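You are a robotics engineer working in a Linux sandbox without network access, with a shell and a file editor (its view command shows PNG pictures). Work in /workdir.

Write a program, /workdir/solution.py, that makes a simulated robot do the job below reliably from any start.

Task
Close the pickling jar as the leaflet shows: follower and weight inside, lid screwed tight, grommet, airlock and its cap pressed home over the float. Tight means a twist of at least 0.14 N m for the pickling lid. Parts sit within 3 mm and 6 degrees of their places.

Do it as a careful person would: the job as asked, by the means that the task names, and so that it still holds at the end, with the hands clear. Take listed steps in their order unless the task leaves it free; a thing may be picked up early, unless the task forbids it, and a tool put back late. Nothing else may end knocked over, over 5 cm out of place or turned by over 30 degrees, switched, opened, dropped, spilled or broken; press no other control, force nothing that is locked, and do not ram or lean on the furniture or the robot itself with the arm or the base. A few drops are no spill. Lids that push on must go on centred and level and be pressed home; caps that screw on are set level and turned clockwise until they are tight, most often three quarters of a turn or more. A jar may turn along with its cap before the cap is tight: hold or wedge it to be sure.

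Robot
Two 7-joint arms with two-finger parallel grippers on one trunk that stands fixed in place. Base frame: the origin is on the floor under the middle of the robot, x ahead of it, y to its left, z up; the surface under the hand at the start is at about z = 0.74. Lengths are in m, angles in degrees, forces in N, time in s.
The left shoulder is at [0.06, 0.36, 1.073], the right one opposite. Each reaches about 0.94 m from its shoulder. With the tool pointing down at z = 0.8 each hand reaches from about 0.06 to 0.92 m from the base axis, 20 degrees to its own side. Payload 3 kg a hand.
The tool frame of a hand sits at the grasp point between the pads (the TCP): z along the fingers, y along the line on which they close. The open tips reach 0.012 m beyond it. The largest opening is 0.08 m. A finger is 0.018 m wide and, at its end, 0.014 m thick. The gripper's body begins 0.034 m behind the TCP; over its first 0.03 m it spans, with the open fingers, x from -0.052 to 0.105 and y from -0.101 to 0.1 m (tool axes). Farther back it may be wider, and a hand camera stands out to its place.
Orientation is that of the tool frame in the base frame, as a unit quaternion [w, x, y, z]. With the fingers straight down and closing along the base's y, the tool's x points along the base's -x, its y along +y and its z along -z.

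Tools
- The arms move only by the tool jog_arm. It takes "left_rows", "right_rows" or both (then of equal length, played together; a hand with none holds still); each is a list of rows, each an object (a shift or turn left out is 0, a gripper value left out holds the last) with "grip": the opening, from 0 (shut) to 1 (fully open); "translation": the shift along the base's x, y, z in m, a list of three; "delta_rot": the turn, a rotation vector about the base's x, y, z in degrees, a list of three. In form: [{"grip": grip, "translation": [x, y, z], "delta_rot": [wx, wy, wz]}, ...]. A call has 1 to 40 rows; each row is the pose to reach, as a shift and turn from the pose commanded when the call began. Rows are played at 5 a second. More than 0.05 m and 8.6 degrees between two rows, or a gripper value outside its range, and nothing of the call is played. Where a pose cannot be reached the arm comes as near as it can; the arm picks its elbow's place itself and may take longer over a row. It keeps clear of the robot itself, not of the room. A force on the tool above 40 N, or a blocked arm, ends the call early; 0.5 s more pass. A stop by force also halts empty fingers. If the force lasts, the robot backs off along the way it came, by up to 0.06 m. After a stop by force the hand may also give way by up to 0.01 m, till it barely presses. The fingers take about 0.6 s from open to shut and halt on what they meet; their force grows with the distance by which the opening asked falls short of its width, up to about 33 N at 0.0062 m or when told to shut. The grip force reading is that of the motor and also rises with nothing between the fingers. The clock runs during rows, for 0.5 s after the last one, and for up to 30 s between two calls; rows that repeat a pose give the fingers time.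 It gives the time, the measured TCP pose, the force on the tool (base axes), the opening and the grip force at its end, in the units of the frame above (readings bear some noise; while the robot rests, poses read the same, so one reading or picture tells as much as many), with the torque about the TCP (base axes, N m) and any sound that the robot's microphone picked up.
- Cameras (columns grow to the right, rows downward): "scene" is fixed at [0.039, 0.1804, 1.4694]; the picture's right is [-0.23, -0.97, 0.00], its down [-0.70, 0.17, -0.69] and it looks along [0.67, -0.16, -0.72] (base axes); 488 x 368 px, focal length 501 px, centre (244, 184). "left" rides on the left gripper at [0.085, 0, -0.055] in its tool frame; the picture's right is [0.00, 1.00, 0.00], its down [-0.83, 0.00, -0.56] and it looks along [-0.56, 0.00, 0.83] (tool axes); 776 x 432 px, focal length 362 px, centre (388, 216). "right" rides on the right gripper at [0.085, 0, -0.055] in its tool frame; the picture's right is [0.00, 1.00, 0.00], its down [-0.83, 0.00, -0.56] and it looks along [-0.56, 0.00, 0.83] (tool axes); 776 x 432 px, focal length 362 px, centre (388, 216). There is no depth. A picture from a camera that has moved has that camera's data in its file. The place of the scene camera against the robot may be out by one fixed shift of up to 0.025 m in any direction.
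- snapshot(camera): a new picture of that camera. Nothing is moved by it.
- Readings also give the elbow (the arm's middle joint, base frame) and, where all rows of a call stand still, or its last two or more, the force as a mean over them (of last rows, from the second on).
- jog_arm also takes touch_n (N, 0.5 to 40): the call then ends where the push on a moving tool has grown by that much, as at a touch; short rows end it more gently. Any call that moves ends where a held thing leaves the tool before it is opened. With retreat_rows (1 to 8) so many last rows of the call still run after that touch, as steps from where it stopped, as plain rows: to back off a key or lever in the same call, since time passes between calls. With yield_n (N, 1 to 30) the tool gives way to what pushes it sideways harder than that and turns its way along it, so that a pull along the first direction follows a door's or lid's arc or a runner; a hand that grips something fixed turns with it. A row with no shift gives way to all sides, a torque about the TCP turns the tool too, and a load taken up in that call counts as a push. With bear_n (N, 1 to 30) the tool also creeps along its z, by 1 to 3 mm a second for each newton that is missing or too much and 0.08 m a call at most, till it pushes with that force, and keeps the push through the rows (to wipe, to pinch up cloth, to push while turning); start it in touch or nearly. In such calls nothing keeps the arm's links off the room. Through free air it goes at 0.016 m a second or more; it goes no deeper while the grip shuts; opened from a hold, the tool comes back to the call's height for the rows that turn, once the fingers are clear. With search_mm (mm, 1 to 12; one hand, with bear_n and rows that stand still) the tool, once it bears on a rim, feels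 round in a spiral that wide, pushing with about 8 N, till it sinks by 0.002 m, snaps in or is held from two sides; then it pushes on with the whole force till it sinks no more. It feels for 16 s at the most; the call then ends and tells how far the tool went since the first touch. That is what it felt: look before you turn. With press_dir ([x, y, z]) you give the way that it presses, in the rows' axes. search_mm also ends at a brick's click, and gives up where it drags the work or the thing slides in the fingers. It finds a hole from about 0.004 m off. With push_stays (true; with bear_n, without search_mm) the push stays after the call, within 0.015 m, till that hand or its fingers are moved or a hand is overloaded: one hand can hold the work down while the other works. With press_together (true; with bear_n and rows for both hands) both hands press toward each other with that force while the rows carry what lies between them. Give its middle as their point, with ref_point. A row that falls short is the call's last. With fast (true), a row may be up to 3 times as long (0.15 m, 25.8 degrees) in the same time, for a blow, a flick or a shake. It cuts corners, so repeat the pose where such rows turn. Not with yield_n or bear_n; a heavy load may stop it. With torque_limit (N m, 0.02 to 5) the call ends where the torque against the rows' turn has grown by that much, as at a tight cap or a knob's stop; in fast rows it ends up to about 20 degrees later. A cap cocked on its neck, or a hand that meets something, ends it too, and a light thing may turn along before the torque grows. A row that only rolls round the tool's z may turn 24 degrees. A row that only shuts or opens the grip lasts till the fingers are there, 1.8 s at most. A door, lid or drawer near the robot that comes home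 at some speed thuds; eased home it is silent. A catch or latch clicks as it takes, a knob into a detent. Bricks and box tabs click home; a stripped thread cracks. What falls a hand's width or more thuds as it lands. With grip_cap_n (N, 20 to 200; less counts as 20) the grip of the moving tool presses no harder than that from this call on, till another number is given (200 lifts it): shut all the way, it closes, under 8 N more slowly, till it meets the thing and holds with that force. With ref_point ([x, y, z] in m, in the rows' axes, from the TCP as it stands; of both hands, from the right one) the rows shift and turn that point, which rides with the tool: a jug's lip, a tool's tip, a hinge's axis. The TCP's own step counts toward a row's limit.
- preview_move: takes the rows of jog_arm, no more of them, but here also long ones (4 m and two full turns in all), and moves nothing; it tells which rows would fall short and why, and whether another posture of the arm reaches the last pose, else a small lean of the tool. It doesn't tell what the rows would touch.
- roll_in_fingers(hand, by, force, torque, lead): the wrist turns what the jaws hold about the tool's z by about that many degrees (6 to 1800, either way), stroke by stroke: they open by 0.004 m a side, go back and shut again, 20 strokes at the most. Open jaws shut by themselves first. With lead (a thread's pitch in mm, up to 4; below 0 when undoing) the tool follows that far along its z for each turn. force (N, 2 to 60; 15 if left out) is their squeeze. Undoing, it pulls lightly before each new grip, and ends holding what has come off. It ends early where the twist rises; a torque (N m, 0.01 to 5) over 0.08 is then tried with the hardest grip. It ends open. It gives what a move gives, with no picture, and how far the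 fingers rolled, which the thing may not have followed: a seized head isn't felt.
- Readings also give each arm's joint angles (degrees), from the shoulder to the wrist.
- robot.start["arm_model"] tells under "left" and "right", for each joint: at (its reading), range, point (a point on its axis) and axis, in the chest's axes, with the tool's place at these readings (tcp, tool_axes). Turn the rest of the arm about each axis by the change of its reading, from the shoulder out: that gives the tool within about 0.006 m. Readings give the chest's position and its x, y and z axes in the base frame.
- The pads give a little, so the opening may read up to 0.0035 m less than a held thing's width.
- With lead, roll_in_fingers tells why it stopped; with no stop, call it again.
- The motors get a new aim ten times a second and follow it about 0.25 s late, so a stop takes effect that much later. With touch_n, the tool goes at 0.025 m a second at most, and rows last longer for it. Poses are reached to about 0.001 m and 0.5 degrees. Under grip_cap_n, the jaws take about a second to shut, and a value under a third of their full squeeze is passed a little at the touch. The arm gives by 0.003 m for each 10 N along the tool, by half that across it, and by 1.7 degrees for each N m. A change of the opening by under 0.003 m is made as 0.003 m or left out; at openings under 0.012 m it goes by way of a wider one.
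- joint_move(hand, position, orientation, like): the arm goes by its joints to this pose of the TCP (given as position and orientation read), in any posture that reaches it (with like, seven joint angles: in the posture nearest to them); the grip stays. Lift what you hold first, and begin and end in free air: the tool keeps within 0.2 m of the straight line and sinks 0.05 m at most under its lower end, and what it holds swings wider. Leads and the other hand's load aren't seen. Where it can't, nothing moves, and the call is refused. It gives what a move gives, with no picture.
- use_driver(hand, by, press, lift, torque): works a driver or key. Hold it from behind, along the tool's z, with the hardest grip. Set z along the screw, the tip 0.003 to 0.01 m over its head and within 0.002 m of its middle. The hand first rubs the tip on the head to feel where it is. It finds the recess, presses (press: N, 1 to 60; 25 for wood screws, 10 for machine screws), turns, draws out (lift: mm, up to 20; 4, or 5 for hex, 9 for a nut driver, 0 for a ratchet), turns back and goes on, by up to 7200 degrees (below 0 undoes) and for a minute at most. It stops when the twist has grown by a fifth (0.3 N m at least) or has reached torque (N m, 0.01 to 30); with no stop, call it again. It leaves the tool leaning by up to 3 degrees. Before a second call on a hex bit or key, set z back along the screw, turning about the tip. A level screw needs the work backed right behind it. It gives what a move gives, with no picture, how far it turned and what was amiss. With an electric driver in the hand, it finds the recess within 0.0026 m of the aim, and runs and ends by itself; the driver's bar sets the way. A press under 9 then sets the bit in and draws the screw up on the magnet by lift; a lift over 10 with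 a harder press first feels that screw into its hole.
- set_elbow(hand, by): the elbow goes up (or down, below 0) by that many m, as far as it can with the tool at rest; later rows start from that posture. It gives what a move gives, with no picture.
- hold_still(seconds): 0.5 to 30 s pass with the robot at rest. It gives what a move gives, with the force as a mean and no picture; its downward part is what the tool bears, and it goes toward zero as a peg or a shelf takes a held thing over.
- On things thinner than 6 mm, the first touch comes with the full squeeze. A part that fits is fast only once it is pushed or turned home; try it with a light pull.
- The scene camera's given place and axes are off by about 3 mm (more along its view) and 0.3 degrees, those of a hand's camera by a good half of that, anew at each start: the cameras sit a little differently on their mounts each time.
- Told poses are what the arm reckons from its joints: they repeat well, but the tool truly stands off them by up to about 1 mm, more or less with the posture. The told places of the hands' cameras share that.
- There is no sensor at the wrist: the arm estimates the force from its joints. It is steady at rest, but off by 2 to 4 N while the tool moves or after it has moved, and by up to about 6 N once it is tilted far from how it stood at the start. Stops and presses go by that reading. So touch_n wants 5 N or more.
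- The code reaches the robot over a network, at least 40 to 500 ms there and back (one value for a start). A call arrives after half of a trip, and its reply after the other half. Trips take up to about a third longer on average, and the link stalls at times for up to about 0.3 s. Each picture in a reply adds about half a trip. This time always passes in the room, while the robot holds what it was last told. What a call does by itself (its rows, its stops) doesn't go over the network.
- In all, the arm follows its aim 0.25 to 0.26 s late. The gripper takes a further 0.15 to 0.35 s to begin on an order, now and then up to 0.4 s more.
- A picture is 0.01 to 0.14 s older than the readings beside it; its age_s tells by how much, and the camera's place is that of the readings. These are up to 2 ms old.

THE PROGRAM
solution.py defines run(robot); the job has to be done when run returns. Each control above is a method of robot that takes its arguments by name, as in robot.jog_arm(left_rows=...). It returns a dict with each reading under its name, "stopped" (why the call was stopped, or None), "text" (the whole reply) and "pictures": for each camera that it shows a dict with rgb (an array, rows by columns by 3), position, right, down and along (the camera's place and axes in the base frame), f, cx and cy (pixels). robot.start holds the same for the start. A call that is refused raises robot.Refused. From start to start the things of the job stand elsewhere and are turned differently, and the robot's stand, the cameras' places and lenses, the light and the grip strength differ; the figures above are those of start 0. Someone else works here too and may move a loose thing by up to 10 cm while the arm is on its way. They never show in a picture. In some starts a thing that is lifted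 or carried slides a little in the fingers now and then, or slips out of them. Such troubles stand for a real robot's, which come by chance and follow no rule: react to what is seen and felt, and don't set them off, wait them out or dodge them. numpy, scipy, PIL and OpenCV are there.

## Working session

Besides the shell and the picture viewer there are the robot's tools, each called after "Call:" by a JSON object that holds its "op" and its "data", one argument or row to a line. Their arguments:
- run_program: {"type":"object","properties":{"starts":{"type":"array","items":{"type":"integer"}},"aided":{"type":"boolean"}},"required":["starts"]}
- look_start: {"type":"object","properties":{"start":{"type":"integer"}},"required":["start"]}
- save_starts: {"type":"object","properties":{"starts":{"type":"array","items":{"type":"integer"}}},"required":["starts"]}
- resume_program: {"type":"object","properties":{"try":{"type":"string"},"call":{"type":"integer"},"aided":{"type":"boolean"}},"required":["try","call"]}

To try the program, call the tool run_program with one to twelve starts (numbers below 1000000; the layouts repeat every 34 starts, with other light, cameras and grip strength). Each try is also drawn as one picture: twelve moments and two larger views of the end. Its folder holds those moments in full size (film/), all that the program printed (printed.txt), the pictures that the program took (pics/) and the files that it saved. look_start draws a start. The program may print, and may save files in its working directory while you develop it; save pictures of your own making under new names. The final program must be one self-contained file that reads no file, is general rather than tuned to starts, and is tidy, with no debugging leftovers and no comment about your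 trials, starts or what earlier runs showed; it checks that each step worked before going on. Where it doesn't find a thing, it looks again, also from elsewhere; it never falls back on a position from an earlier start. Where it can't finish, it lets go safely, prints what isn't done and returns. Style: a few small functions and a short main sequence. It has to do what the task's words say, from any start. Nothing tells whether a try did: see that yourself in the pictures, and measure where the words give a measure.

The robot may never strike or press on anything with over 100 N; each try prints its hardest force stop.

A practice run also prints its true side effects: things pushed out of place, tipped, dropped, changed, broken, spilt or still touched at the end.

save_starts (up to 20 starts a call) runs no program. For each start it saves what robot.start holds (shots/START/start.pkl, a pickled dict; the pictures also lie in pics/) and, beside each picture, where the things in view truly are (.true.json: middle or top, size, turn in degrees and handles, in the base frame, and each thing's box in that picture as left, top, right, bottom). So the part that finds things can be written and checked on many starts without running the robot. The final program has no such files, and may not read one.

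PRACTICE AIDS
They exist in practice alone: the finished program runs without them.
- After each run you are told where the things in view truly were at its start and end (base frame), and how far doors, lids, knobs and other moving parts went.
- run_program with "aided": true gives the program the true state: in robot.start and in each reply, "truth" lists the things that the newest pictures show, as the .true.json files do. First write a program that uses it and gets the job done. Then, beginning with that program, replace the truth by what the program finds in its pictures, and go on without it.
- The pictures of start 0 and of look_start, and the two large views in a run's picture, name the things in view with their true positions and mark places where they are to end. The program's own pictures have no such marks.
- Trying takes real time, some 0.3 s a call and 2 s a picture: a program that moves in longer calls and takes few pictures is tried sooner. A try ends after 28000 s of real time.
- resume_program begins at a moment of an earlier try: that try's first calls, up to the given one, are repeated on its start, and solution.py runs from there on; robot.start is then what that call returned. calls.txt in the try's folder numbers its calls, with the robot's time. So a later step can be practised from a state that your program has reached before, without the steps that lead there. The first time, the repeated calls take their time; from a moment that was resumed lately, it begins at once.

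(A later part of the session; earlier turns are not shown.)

```bash
cd /workdir; cat $(ls -d runs/* | tail -1)/printed.txt | cut -c1-420
```

```text
{'stopped': None, 'text': 'left hand would fall short: row 1 (row 1: the arm is stretched; short by 0.409 m and 0.0 degrees; no clear posture reaches the last pose from here)', 'left hand would fall short': 'row 1 (row 1: the arm is stretched; short by 0.409 m and 0.0 degrees; no clear posture reaches the last pose from here)', 'truth': [{'name': 'pickling jar', 'centre': [0.468, -0.047, 0.81], 'size': [0.084, 0.084,
right go [ 0.3  -0.33  1.3 ] -> [0.3005, -0.3295, 1.2998] [1.3, 0.8, -0.8] 0.0799 None clock 3.2 []
left go [0.6  0.15 0.98] -> [0.6001, 0.1504, 0.9796] [-0.9, -0.3, 1.0] 0.0799 None clock 5.0 []
    horiz 0.5793 wrist 0.5045 [11.7, 11.4, 9.9, 118.2, -2.7, 50.7, 23.0] [0.196, 0.3171, 1.3673] [ 0.     0.002 -1.   ] [[260.0, -100.0]]
left go [0.602 0.15  0.98 ] -> [0.6019, 0.1496, 0.9799] [-1.6, -1.7, 0.7] 0.0799 None clock 6.2 []
left go [0.603 0.15  0.98 ] -> [0.6034, 0.1501, 0.9799] [-2.2, -1.5, 0.8] 0.0799 None clock 7.4 []
left go [0.6035 0.15   0.98  ] -> [0.6034, 0.1501, 0.9798] [-2.1, -1.6, 0.8] 0.0799 None clock 8.5 []
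left go [0.603 0.15  0.98 ] -> [0.6034, 0.1501, 0.9798] [-2.2, -1.6, 0.7] 0.0799 None clock 9.7 []
left go [0.603  0.1505 0.98  ] -> [0.6034, 0.1501, 0.9798] [-2.1, -1.6, 0.8] 0.0799 None clock 10.8 []
left go [0.603  0.1495 0.98  ] -> [0.6034, 0.1501, 0.9798] [-2.1, -1.5, 0.9] 0.0799 None clock 12.1 []
left go [0.603  0.1495 0.981 ] -> [0.6027, 0.1493, 0.9809] [-2.0, -0.9, 0.0] 0.0799 None clock 13.2 []
left go [0.603  0.1495 0.981 ] -> [0.6028, 0.1494, 0.9808] [-1.9, -0.9, -0.1] 0.0799 None clock 14.4 []
left go [0.75 0.15 0.95] -> [0.7502, 0.1505, 0.9504] [0.4, 0.5, 1.5] 0.0799 None clock 16.1 []
    horiz 0.7213 wrist 0.6397 [11.3, 38.0, 7.4, 81.3, -5.1, 61.2, 19.5] [0.312, 0.2989, 1.2719] [-0.004  0.    -1.   ] [[250.0, -110.0]]
left go [0.79 0.15 0.95] -> [0.7897, 0.1505, 0.9499] [0.9, 0.0, 0.8] 0.0799 None clock 17.4 []
    horiz 0.7592 wrist 0.6772 [11.6, 46.8, 6.8, 66.2, -5.3, 67.5, 18.3] [0.3391, 0.293, 1.23] [-0.004  0.    -1.   ] [[240.0, -110.0]]
left go [0.81 0.15 0.95] -> [0.8107, 0.1505, 0.9504] [-0.8, -0.5, -0.4] 0.0799 None clock 18.6 []
    horiz 0.7794 wrist 0.6969 [12.0, 52.8, 6.5, 55.6, -5.4, 71.9, 17.5] [0.3529, 0.2879, 1.199] [-0.002  0.    -1.   ] [[240.0, -110.0]]
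left go [0.82 0.15 0.95] -> [0.8199, 0.1509, 0.9508] [0.1, -0.5, 0.6] 0.0799 None clock 19.9 []
    horiz 0.7881 wrist 0.7053 [12.3, 56.3, 6.3, 49.3, -5.4, 74.7, 17.2] [0.359, 0.2862, 1.1799] [ 0.  0. -1.] [[230.0, -110.0]]
left go [0.83 0.15 0.95] -> [0.8301, 0.1496, 0.9499] [0.1, 0.2, 2.0] 0.0799 None clock 21.2 []
    horiz 0.7983 wrist 0.7153 [12.9, 62.1, 6.1, 38.8, -5.5, 79.2, 16.6] [0.3679, 0.281, 1.148] [ 0.  0. -1.] [[230.0, -110.0]]
left go [0.85 0.15 0.95] -> [0.8341, 0.1501, 0.9494] [0.7, -0.1, 0.8] 0.0799 None clock 22.5 []
    horiz 0.8021 wrist 0.7189 [13.9, 70.7, 5.1, 23.1, -4.8, 86.2, 15.9] [0.374, 0.275, 1.1001] [ 0.  0. -1.] [[230.0, -100.0]]
clock: 22.5
left_position: [0.8341, 0.1501, 0.9494]
left_orientation: [0.0, 0.001, 1.0, 0.0]
left_force: [0.7, -0.1, 0.8]
left_wrist_torque: [0.06, -0.05, 0.06]
left_width: 0.0799
left_grasp_force: 0.1
left_joint angles: [13.9, 70.7, 5.1, 23.1, -4.8, 86.2, 15.9]
left_elbow: [0.374, 0.275, 1.1001]
left hand out of reach, approached as far as the arm can: row 1 (row 1: the arm is stretched; short by 0.016 m and 0.0 degrees)
right_position: [0.3002, -0.3295, 1.2999]
right_orientation: [0.0, 0.0, 1.0, 0.0]
right_force: [1.7, 1.2, -1.0]
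right_wrist_torque: [-0.14, 0.24, -0.04]
right_width: 0.0799
right_grasp_force: 0.0
right_joint angles: [4.4, -52.0, 1.3, 127.8, 1.1, 104.2, 5.5]
right_elbow: [-0.138, -0.3732, 1.3331]
left joints allow a turn about the tool's z of: [230.0, -100.0]
chest position: [0.0002, 0.0001, 1.0728]
chest axes: [[1.0, 0.0, -0.0001], [0.0, 1.0, 0.0], [0.0001, 0.0, 1.0]]
left go [0.75 0.15 0.95] -> [0.7499, 0.1502, 0.9507] [1.8, -3.1, 0.7] 0.0799 None clock 24.8 []
    horiz 0.7211 wrist 0.5456 [23.1, 28.3, -7.1, 107.8, -20.0, 16.2, 35.7] [0.268, 0.2829, 1.3121] [ 0.5    0.003 -0.866] [[270.0, -130.0]]
left go [0.86 0.15 0.95] -> [0.8599, 0.1503, 0.9508] [1.0, -2.2, 0.7] 0.0799 None clock 26.5 []
    horiz 0.8269 wrist 0.6509 [16.6, 46.1, -1.9, 77.2, -13.7, 28.7, 26.2] [0.3338, 0.2811, 1.2331] [ 0.497  0.003 -0.868] [[250.0, -120.0]]
left go [0.89 0.15 0.95] -> [0.8898, 0.1495, 0.9515] [-1.2, -1.8, 1.5] 0.0799 None clock 27.8 []
    horiz 0.8561 wrist 0.6796 [15.5, 53.0, -1.0, 64.9, -12.4, 33.8, 23.9] [0.3511, 0.2809, 1.197] [ 0.499  0.003 -0.867] [[250.0, -110.0]]
left go [0.91 0.15 0.95] -> [0.9099, 0.1503, 0.9513] [0.0, 0.2, 0.5] 0.0799 None clock 28.9 []
    horiz 0.8754 wrist 0.6989 [14.9, 59.1, -0.4, 54.0, -11.4, 38.6, 22.1] [0.3629, 0.2801, 1.1649] [ 0.497  0.001 -0.868] [[240.0, -110.0]]
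left go [0.92 0.15 0.95] -> [0.9203, 0.1503, 0.9501] [0.4, -1.2, -0.3] 0.0799 None clock 30.2 []
    horiz 0.8855 wrist 0.7090 [14.7, 63.5, -0.1, 46.2, -10.9, 41.9, 21.1] [0.3692, 0.2789, 1.14] [ 0.497  0.003 -0.868] [[240.0, -110.0]]
left go [0.93 0.15 0.95] -> [0.9299, 0.1504, 0.9503] [0.1, -0.2, 0.4] 0.0799 None clock 31.5 []
    horiz 0.8948 wrist 0.7182 [14.5, 70.6, 0.1, 33.2, -10.1, 47.7, 19.7] [0.375, 0.278, 1.1001] [ 0.497  0.003 -0.868] [[230.0, -100.0]]
left go [0.95 0.15 0.95] -> [0.9314, 0.1503, 0.951] [2.2, -1.5, 2.1] 0.0799 None clock 32.6 []
    horiz 0.8963 wrist 0.7194 [14.7, 74.6, -0.1, 25.9, -9.4, 50.9, 19.0] [0.3758, 0.2769, 1.078] [ 0.499  0.001 -0.867] [[230.0, -100.0]]
left go [0.6  0.15 0.98] -> [0.5999, 0.1505, 0.9798] [-1.8, 0.2, -1.1] 0.0799 None clock 35.8 []
    horiz 0.5791 wrist 0.5027 [20.2, 11.1, 1.0, 118.5, -0.3, 50.1, 21.3] [0.192, 0.31, 1.367] [ 0.006 -0.002 -1.   ] [[230.0, -100.0]]
left go [0.6  0.15 0.98] -> [0.5998, 0.1496, 0.9792] [0.9, -1.2, 0.9] 0.0799 None clock 38.4 []
    horiz 0.5794 wrist 0.5040 [25.0, 11.3, -3.8, 118.2, 0.6, 50.5, 80.7] [0.1908, 0.3049, 1.3669] [ 0.002  0.004 -1.   ] [[290.0, -40.0]]
left go [0.6  0.15 0.98] -> [0.5999, 0.1497, 0.9793] [0.7, -0.8, 0.4] 0.0799 None clock 40.2 []
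    horiz 0.5794 wrist 0.5048 [27.4, 11.4, -6.2, 118.1, 1.2, 50.7, 110.3] [0.1912, 0.302, 1.367] [ 0.     0.006 -1.   ] [[320.0, -10.0]]
left go [0.6  0.15 0.98] -> [0.6013, 0.1514, 0.9798] [-1.4, 1.3, 1.0] 0.0799 None clock 42.8 []
    horiz 0.5801 wrist 0.5057 [71.5, 18.4, -53.0, 117.4, 18.1, 52.8, 118.6] [0.1688, 0.2421, 1.357] [-0.001  0.006 -1.   ] [[340.0, -20.0]]
left go [0.6  0.15 0.98] -> [0.6006, 0.1507, 0.9799] [0.3, 0.1, 0.4] 0.0799 None clock 44.5 []
    horiz 0.5797 wrist 0.5051 [91.8, 45.5, -81.7, 114.6, 49.7, 67.2, 118.8] [0.1339, 0.1242, 1.286] [-0.     0.004 -1.   ] [[350.0, 0.0]]
left go [0.6  0.15 0.98] -> [0.6004, 0.1499, 0.9789] [0.5, -1.1, -0.2] 0.0799 None clock 49.6 []
    horiz 0.5798 wrist 0.5030 [80.4, 23.3, -63.0, 117.4, 25.8, 54.1, 3.5] [0.159, 0.2149, 1.3481] [ 0.006 -0.004 -1.   ] [[220.0, -130.0]]
left go [0.6  0.15 0.98] -> [0.6, 0.1501, 0.9791] [0.5, -0.7, 0.4] 0.0799 None clock 52.9 []
    horiz 0.5794 wrist 0.5054 [65.9, 16.3, -46.8, 117.6, 15.2, 52.3, -79.5] [0.173, 0.2541, 1.36] [-0.006  0.    -1.   ] [[130.0, -220.0]]
left go [0.6  0.15 0.98] -> [0.6, 0.1508, 0.9793] [-0.7, -1.0, 0.4] 0.0799 None clock 56.3 []
    horiz 0.5791 wrist 0.5053 [55.2, 13.8, -35.4, 117.9, 9.9, 51.5, -166.0] [0.1797, 0.2723, 1.3642] [-0.004  0.006 -1.   ] [[40.0, -310.0]]
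left go [0.6  0.15 0.98] -> [0.6003, 0.1504, 0.9788] [1.5, 0.5, 0.0] 0.0799 None clock 58.3 []
    horiz 0.5795 wrist 0.5052 [49.8, 13.1, -29.7, 117.9, 8.3, 51.2, -199.7] [0.182, 0.2778, 1.365] [-0.004  0.001 -1.   ] [[10.0, -350.0]]
left go [0.6  0.15 0.98] -> [0.6, 0.1495, 0.9795] [1.4, 0.7, -0.6] 0.0799 None clock 60.3 []
    horiz 0.5796 wrist 0.5052 [-5.2, 12.8, 27.6, 117.9, -8.0, 51.2, -208.6] [0.204, 0.335, 1.3651] [-0.001  0.007 -1.   ] [[0.0, -330.0]]
left go [0.6  0.15 0.98] -> [0.5999, 0.1501, 0.9795] [-1.0, 0.3, 1.8] 0.0799 None clock 64.3 []
    horiz 0.5793 wrist 0.5050 [5.2, 11.8, 16.6, 118.0, -4.0, 50.9, -96.0] [0.1989, 0.3242, 1.366] [-0.005 -0.003 -1.   ] [[140.0, -220.0]]
left go [0.6  0.15 0.98] -> [0.6001, 0.1502, 0.979] [1.7, -1.3, 1.1] 0.0799 None clock 68.2 []
    horiz 0.5794 wrist 0.5039 [15.3, 11.3, 6.1, 118.3, -1.4, 50.4, 22.1] [0.1948, 0.3143, 1.3669] [ 0.    -0.004 -1.   ] [[260.0, -100.0]]
left go [0.35 0.4  1.25] -> [0.3497, 0.4004, 1.2488] [1.4, -0.5, 0.2] 0.0799 None clock 71.5 []
right go [ 0.6  -0.05  1.05] -> [0.5998, -0.0497, 1.0503] [0.3, 1.7, -0.5] 0.0799 None clock 75.1 []
    horiz 0.6226 wrist 0.5661 [9.7, 15.0, 22.2, 103.2, -6.3, 63.1, 34.0] [0.208, -0.3029, 1.3588] [-0.002 -0.002 -1.   ] [[90.0, -270.0]]
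right go [ 0.6  -0.05  1.05] -> [0.6001, -0.0498, 1.05] [1.9, 0.2, -0.7] 0.0799 None clock 78.5 []
    horiz 0.6228 wrist 0.5659 [1.7, 16.0, 31.0, 103.3, -9.2, 63.3, -54.2] [0.2139, -0.313, 1.3568] [ 0.    -0.003 -1.   ] [[180.0, -180.0]]
right go [ 0.6  -0.05  1.05] -> [0.5998, -0.0503, 1.0497] [1.3, -0.5, -1.2] 0.0799 None clock 81.9 []
    horiz 0.6223 wrist 0.5654 [-7.6, 17.9, 41.5, 103.3, -13.0, 63.8, -141.6] [0.2221, -0.3261, 1.355] [-0.002  0.    -1.   ] [[270.0, -90.0]]
right go [ 0.6  -0.05  1.05] -> [0.5999, -0.0497, 1.0505] [0.4, 0.9, -0.7] 0.0799 None clock 84.1 []
    horiz 0.6227 wrist 0.5652 [-13.8, 20.0, 49.0, 103.0, -16.7, 64.4, -179.3] [0.2288, -0.337, 1.351] [ 0.002  0.001 -1.   ] [[310.0, -50.0]]
right go [ 0.6  -0.05  1.05] -> [0.5999, -0.0503, 1.0501] [-0.6, -0.5, -1.2] 0.0799 None clock 85.7 []
    horiz 0.6224 wrist 0.5648 [-16.4, 20.9, 52.0, 103.2, -18.2, 64.6, -198.2] [0.232, -0.343, 1.3501] [ 0.002  0.001 -1.   ] [[330.0, -30.0]]
right go [ 0.6  -0.05  1.05] -> [0.6002, -0.0502, 1.0497] [0.2, 0.4, -0.2] 0.0799 None clock 89.6 []
    horiz 0.6227 wrist 0.5656 [-1.5, 16.5, 34.6, 103.3, -10.3, 63.4, -83.2] [0.2158, -0.317, 1.3572] [-0.002  0.001 -1.   ] [[210.0, -150.0]]
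right go [ 0.6  -0.05  1.05] -> [0.5999, -0.0498, 1.05] [0.0, 0.0, -0.9] 0.0799 None clock 93.6 []
    horiz 0.6227 wrist 0.5656 [11.1, 14.7, 20.5, 103.4, -5.6, 63.0, 33.9] [0.2071, -0.3021, 1.359] [-0.002  0.002 -1.   ] [[90.0, -270.0]]
right go [ 0.6  -0.05  1.05] -> [0.6002, -0.0502, 1.0506] [1.0, 1.4, -2.2] 0.0799 None clock 96.5 []
    horiz 0.6227 wrist 0.5653 [17.8, 14.1, 13.2, 103.5, -3.5, 62.7, 102.2] [0.202, -0.2951, 1.3599] [ 0.001  0.002 -1.   ] [[20.0, -340.0]]
right go [ 0.6  -0.05  1.05] -> [0.5996, -0.0498, 1.05] [0.1, 0.0, -1.0] 0.0799 None clock 98.4 []
    horiz 0.6224 wrist 0.5649 [35.4, 13.8, -6.0, 103.6, 1.8, 62.5, 118.6] [0.1909, -0.2771, 1.36] [-0.     0.003 -1.   ] [[0.0, -330.0]]
right go [ 0.6  -0.05  1.05] -> [0.6003, -0.0498, 1.0504] [1.1, -0.1, -3.1] 0.0799 None clock 100.2 []
    horiz 0.6230 wrist 0.5650 [89.8, 33.1, -71.6, 101.9, 33.5, 69.8, 118.9] [0.139, -0.166, 1.3239] [ 0.003  0.002 -1.   ] [[10.0, -340.0]]
right go [ 0.6  -0.05  1.05] -> [0.6002, -0.0498, 1.0499] [1.2, -0.2, -1.0] 0.0799 None clock 104.1 []
    horiz 0.6229 wrist 0.5657 [76.4, 21.4, -52.5, 102.9, 18.6, 64.9, 17.7] [0.1619, -0.218, 1.3491] [ 0.  0. -1.] [[120.0, -230.0]]
```

```bash
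cd /workdir; cat > dev/motion.py <<'E'
import numpy as np, cv2, pickle
from scipy.spatial.transform import Rotation as Rot

TABLE = 0.74
TRAVEL = 1.02
UP = np.array([0.0, 0.0, 1.0])

def attitude(yaw, tilt=0.0):
    return Rot.from_euler('yz', [180 + tilt, yaw], degrees=True)

def wrap(a):
    return (a + 180) % 360 - 180

class Arm:
    def __init__(self, robot, side):
        self.robot, self.side = robot, side
        self.shoulder = np.add(robot.start['chest position'], robot.start['arm_model'][side]['point'][0])
        self.yaw = 0.0
        self.read(robot.start)

    def read(self, reply):
        get = lambda key: np.array(reply[f'{self.side}_{key}'])
        self.pos, self.force, self.torque = get('position'), get('force'), get('wrist_torque')
        self.width, self.squeeze = float(get('width')), float(get('grasp_force'))
        self.rot = Rot.from_quat(np.roll(get('orientation'), -1))
        x, y, z = self.rot.as_matrix().T
        self.yaw += wrap(np.degrees(np.arctan2(-y[0], y[1])) - self.yaw)
        self.tilt = np.degrees(np.arcsin(x[2]))
        self.reply = reply
        return reply

    def jog(self, rows, **options):
        r = self.read(self.robot.jog_arm(**{self.side + '_rows': rows}, **options))
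        self.log(options)
        return r

    def log(self, what):
        r = self.reply
        extra = [l for l in r['text'].split('\n') if not l.startswith(('clock', 'left_', 'right_', 'chest')) and 'joints allow' not in l]
        print('  %6.1f %s %s yaw %.1f z %s F %s T %s w %.4f g %.1f' % (r['clock'], self.side[0], self.pos, self.yaw, np.round(self.rot.apply(UP)[:2], 3), self.force, self.torque, self.width, self.squeeze), what, r['stopped'] or '', *extra)

    def move(self, pos=None, yaw=None, tilt=0.0, width=None, step=0.04, **options):
        pos = self.pos if pos is None else np.array(pos, float)
        yaw = self.yaw if yaw is None else yaw
        if abs(yaw - self.yaw) > 150:
            self.move((self.pos + pos) / 2, (self.yaw + yaw) / 2, (self.tilt + tilt) / 2, width, step, **options)
        shift, turn = pos - self.pos, np.array([yaw - self.yaw, tilt - self.tilt])
        n = int(min(40, max(np.linalg.norm(shift) / step, np.linalg.norm(turn) / 7.5) + 1))
        rows = []
        for t in np.arange(1, n + 1) / n:
            rot = attitude(*([self.yaw, self.tilt] + t * turn)) * self.rot.inv()
            rows.append({'translation': list(t * shift), 'delta_rot': list(rot.as_rotvec(degrees=True))})
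            if width is not None:
                rows[-1]['grip'] = min(width / 0.08, 1.0)
        return self.jog(rows, **options)

    def settle(self, pos, yaw=None, tilt=0.0, tol=0.0004):
        for _ in range(4):
            self.move(pos, yaw, tilt, step=0.015)
            if np.linalg.norm((self.pos - pos)[:2]) < tol:
                break

    def grip(self, width, cap=200):
        return self.jog([{'grip': min(width / 0.08, 1.0)}] * 2, grip_cap_n=cap)

    def travel(self, pos, yaw, tilt=0.0, width=None):
        if self.pos[2] < TRAVEL - 0.01:
            self.move([*self.pos[:2], TRAVEL], tilt=self.tilt)
        self.move([*pos[:2], max(TRAVEL, pos[2])], yaw, tilt, width)
        if pos[2] < TRAVEL:
            self.move(pos, yaw, tilt)

def box(x, y, z, step=0.012):
    axes = [np.linspace(a, b, int((b - a) / step) + 2) for a, b in (x, y, z)]
    return np.stack(np.meshgrid(*axes), -1).reshape(-1, 3)

HAND = np.vstack([box((-.023, .023), (-.104, .104), (-.045, -.034)), box((-.034, .034), (-.104, .104), (-.08, -.07)),
                  box((-.034, .034), (-.104, .104), (-.125, -.12)),
                  box((-.054, -.03), (-.015, .015), (-.082, -.044), .02), box((.074, .112), (-.015, .015), (-.084, -.047), .02)])

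def arm_points(arm, pos, yaw, tilt, opening):
    rot = attitude(yaw, tilt); z = rot.apply(UP)
    hub = pos - 0.207 * z
    inward = arm.shoulder - hub; inward -= z * (inward @ z)
    wrist = hub + 0.088 * inward / np.linalg.norm(inward)
    span = arm.shoulder - wrist; stretch = np.linalg.norm(span)
    if stretch > 0.712: return None
    along = (0.393 ** 2 - 0.327 ** 2 + stretch ** 2) / (2 * stretch)
    rise = UP - span * span[2] / stretch ** 2
    elbow = wrist + span * along / stretch + rise / np.linalg.norm(rise) * np.sqrt(max(0.393 ** 2 - along ** 2, 0))
    h = opening / 2
    fingers = np.vstack([box((-.01, .01), (h, h + .015), (-.005, .012)), box((-.011, .011), (h + .005, h + .027), (-.03, -.02))])
    hand = pos + rot.apply(np.vstack([HAND, fingers, fingers * [1, -1, 1]]))
    links = np.vstack([pos - 0.15 * z, hub, np.linspace(wrist, elbow, 8), np.linspace(elbow, arm.shoulder, 6)])
    return np.vstack([hand, links]), np.r_[np.zeros(len(hand)), 0.05, 0.05, np.full(14, 0.075)]

def clearance(points, radii, columns, leaflet):
    gaps = [points[:, 2] - TABLE + 0.02]
    for x, y, r, top in columns:
        out = np.hypot(points[:, 0] - x, points[:, 1] - y) - r
        over = points[:, 2] - top
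        gaps.append(np.where((out > 0) & (over > 0), np.hypot(out, over), np.maximum(out, over)))
    centre, yaw = leaflet
    local = Rot.from_euler('z', -yaw, degrees=True).apply(points - [*centre, TABLE])
    face = (local[:, 1] - 0.097) * 0.866 + local[:, 2] * 0.5
    gaps.append(np.max([face, abs(local[:, 0]) - 0.21, local[:, 2] - 0.265], 0))
    return (np.min(gaps, 0) - radii).min()

def azimuth(arm, pos):
    return np.degrees(np.arctan2(pos[1] - arm.shoulder[1], pos[0] - arm.shoulder[0]))

def plan_grasp(arm, pos, opening, columns, leaflet, tilts=(0,)):
    best = None
    for tilt in tilts:
        for rel in np.arange(-190, 101, 10) * (1 if arm.side == 'left' else -1):
            yaw = azimuth(arm, pos) + rel
            body = arm_points(arm, pos, yaw, tilt, opening)
            if body is None: continue
            gap = clearance(*body, columns, leaflet)
            score = min(gap, 0.018) - 1e-5 * abs(rel) - 1e-4 * abs(tilt)
            if best is None or score > best[0]: best = (score, gap, yaw, tilt)
    return best
E
cat > dev/m1.py <<'E'
NAMES = dict(jar='pickling jar', follower='pickle follower', weight='pickling weight', lid='pickling lid', grommet='rubber grommet', airlock='airlock', float='airlock float', cap='airlock cap', block='drying block', leaflet='pickling jar leaflet')
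DIA = dict(follower=0.011, weight=0.04, lid=0.062, grommet=0.026, airlock=0.034, float=0.02, cap=0.041)
GZ = dict(follower=0.772, weight=0.764, lid=0.755, grommet=0.759, airlock=0.802, float=0.776, cap=0.754)
T = {}
def upd(o):
    for t in o['truth']:
        for k, n in NAMES.items():
            if t['name'] == n: T[k] = t
def see(robot, arm, *names):
    upd(robot.snapshot(camera=arm.side))
    for n in names: print('      TRUTH', n, {k: v for k, v in T[n].items() if k not in ('name', 'size')})
def world(skip):
    cols = [(*t['centre'][:2], max(t['size'][:2]) / 2 * (1.42 if k == 'block' else 1), t['foot_top_z'][1]) for k, t in T.items() if k not in (skip, 'leaflet')]
    return cols, (T['leaflet']['centre'][:2], T['leaflet']['yaw'] + 180)
def pick(robot, arm, n):
    print('PICK', n)
    for _ in range(2):
        p = np.array([*T[n]['centre'][:2], GZ[n]]); w = min(0.08, DIA[n] + 0.02)
        s, gap, yaw, tilt = plan_grasp(arm, p, w, *world(n)); print('   plan', gap, yaw)
        arm.travel(p + [0, 0, 0.06], yaw, width=w)
        see(robot, arm, n)
        if np.linalg.norm(np.array(T[n]['centre'][:2]) - p[:2]) < 0.002: break
    arm.settle(p + [0, 0, 0.02]); arm.settle(p)
    arm.grip(0, 20 if n != 'lid' else 200)
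    see(robot, arm, n)
    arm.move(p + [0, 0, 0.03]); see(robot, arm, n)
def over(robot, arm, target, z):
    p = np.array([*T[target]['centre'][:2], z])
    arm.travel(p, azimuth(arm, p)); arm.settle(p)
    return p
def run(robot):
    upd(robot.start)
    arm = Arm(robot, 'left'); R = Arm(robot, 'right')
    R.move([0.30, -0.33, 1.3])
    pick(robot, arm, 'follower')
    p = over(robot, arm, 'jar', 0.925); see(robot, arm, 'follower', 'jar')
    arm.move([*p[:2], 0.868], touch_n=5, step=0.003); see(robot, arm, 'follower', 'jar')
    arm.grip(arm.width + 0.005); see(robot, arm, 'follower', 'jar')
    arm.move([*arm.pos[:2], 0.93], step=0.01); see(robot, arm, 'follower', 'jar')
    pick(robot, arm, 'weight')
    p = over(robot, arm, 'jar', 0.92); see(robot, arm, 'weight', 'jar')
    arm.move([*p[:2], 0.893], touch_n=5, step=0.003); see(robot, arm, 'weight', 'jar')
    arm.grip(arm.width + 0.008); see(robot, arm, 'weight', 'follower', 'jar')
    arm.move([*arm.pos[:2], 0.93], step=0.01); see(robot, arm, 'weight', 'follower', 'jar')
    pick(robot, arm, 'lid')
    p = over(robot, arm, 'jar', 0.91)
    arm.settle(p, azimuth(arm, p) + 90); see(robot, arm, 'lid', 'jar')
    arm.move([*p[:2], 0.872], touch_n=6, step=0.003); see(robot, arm, 'lid', 'jar')
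    for i in range(14):
        arm.jog([{'delta_rot': [0, 0, -5 * (k + 1)]} for k in range(4)], bear_n=10, torque_limit=0.3); see(robot, arm, 'lid', 'jar')
E
cat dev/motion.py dev/m1.py > solution.py
```

```text
(no output)
```

Call:
{"op": "run_program", "data": {
  "starts": [17],
  "aided": true
}}

```text
start 17: the program ran to its end; ended at 102 s after 104 calls; force stops 0; side effects: pj lid is still touched; picture: runs/009_start17/film.png
truly, at the start (base frame, m): pickling jar middle [0.594, 0.122, 0.81], turned -79.0 degrees; pickle follower middle [0.706, -0.033, 0.755], turned 163.0 degrees; pickling weight middle [0.476, -0.122, 0.749], turned -44.0 degrees; airlock float middle [0.45, -0.031, 0.755], turned -16.0 degrees; pickling lid middle [0.714, 0.122, 0.751], turned -141.0 degrees; rubber grommet middle [0.605, -0.1, 0.749], turned -70.0 degrees; airlock middle [0.364, -0.091, 0.777], turned -144.0 degrees; airlock cap middle [0.447, 0.117, 0.746], turned -124.0 degrees; pickling jar leaflet middle [0.557, -0.294, 0.873], turned -179.0 degrees; drying block middle [0.364, -0.091, 0.75], turned -144.0 degrees
truly, at the end (base frame, m): pickling jar middle [0.593, 0.12, 0.81], turned -91.0 degrees; pickle follower middle [0.592, 0.12, 0.863], turned 157.0 degrees; pickling weight middle [0.592, 0.119, 0.861], turned -33.0 degrees; airlock float middle [0.45, -0.031, 0.755], turned -16.0 degrees; pickling lid middle [0.593, 0.12, 0.881], turned 43.0 degrees; rubber grommet middle [0.605, -0.1, 0.749], turned -70.0 degrees; airlock middle [0.364, -0.091, 0.777], turned -144.0 degrees; airlock cap middle [0.447, 0.117, 0.746], turned -124.0 degrees; drying block middle [0.364, -0.091, 0.75], turned -144.0 degrees; pickling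 jar leaflet middle [0.557, -0.294, 0.873], turned -179.0 degrees
 l [0.5941 0.1225 0.8856] yaw -94.1 z [-0.01  -0.007] F [ 2.1  2.1 10.5] T [0.04 0.43 0.14] w 0.0600 g 30.7 {'bear_n': 10, 'torque_limit': 0.3} 
      TRUTH lid {'centre': [0.593, 0.122, 0.883], 'yaw': 162.0, 'tilt': 0, 'foot_top_z': [0.872, 0.894]}
      TRUTH jar {'centre': [0.594, 0.122, 0.81], 'yaw': -88.0, 'tilt': 0, 'foot_top_z': [0.74, 0.88]}
    93.6 l [0.594  0.1217 0.8856] yaw -114.1 z [-0.008  0.002] F [ 2.3  0.  10.9] T [ 0.15  0.63 -0.03] w 0.0600 g 30.9 {'bear_n': 10, 'torque_limit': 0.3} 
      TRUTH lid {'centre': [0.594, 0.122, 0.882], 'yaw': 142.0, 'tilt': 0, 'foot_top_z': [0.871, 0.894]}
      TRUTH jar {'centre': [0.594, 0.122, 0.81], 'yaw': -89.0, 'tilt': 0, 'foot_top_z': [0.74, 0.88]}
    95.0 l [0.5941 0.1218 0.8852] yaw -134.2 z [-0.009  0.005] F [5. 1. 9.] T [0.26 0.45 0.01] w 0.0600 g 30.4 {'bear_n': 10, 'torque_limit': 0.3} 
      TRUTH lid {'centre': [0.594, 0.121, 0.882], 'yaw': 122.0, 'tilt': 0, 'foot_top_z': [0.871, 0.893]}
      TRUTH jar {'centre': [0.594, 0.121, 0.81], 'yaw': -89.0, 'tilt': 0, 'foot_top_z': [0.74, 0.88]}
    96.9 l [0.5935 0.1216 0.8848] yaw -154.3 z [-0.002  0.008] F [2.6 1.2 7.8] T [0.09 0.42 0.12] w 0.0600 g 30.9 {'bear_n': 10, 'torque_limit': 0.3} 
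      TRUTH lid {'centre': [0.593, 0.121, 0.882], 'yaw': 102.0, 'tilt': 0, 'foot_top_z': [0.871, 0.893]}
      TRUTH jar {'centre': [0.594, 0.121, 0.81], 'yaw': -90.0, 'tilt': 0, 'foot_top_z': [0.74, 0.88]}
    98.4 l [0.5938 0.1215 0.8845] yaw -174.2 z [0.002 0.008] F [ 1.9 -0.8 10.8] T [0.53 0.35 0.1 ] w 0.0600 g 30.6 {'bear_n': 10, 'torque_limit': 0.3} 
      TRUTH lid {'centre': [0.594, 0.121, 0.882], 'yaw': 83.0, 'tilt': 0, 'foot_top_z': [0.871, 0.893]}
      TRUTH jar {'centre': [0.594, 0.121, 0.81], 'yaw': -91.0, 'tilt': 0, 'foot_top_z': [0.74, 0.88]}
    99.9 l [0.5935 0.1213 0.8844] yaw -194.4 z [0.003 0.01 ] F [ 1.3 -0.6 10.6] T [ 0.36  0.12 -0.01] w 0.0600 g 30.4 {'bear_n': 10, 'torque_limit': 0.3} 
      TRUTH lid {'centre': [0.593, 0.12, 0.881], 'yaw': 63.0, 'tilt': 0, 'foot_top_z': [0.87, 0.893]}
      TRUTH jar {'centre': [0.593, 0.12, 0.81], 'yaw': -91.0, 'tilt': 0, 'foot_top_z': [0.74, 0.88]}
   101.4 l [0.5935 0.1215 0.8842] yaw -214.1 z [0.008 0.006] F [ 1.6 -0.5  8.8] T [0.36 0.06 0.09] w 0.0600 g 30.8 {'bear_n': 10, 'torque_limit': 0.3} 
      TRUTH lid {'centre': [0.593, 0.12, 0.881], 'yaw': 43.0, 'tilt': 0, 'foot_top_z': [0.87, 0.892]}
      TRUTH jar {'centre': [0.593, 0.12, 0.81], 'yaw': -91.0, 'tilt': 0, 'foot_top_z': [0.74, 0.88]}
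```

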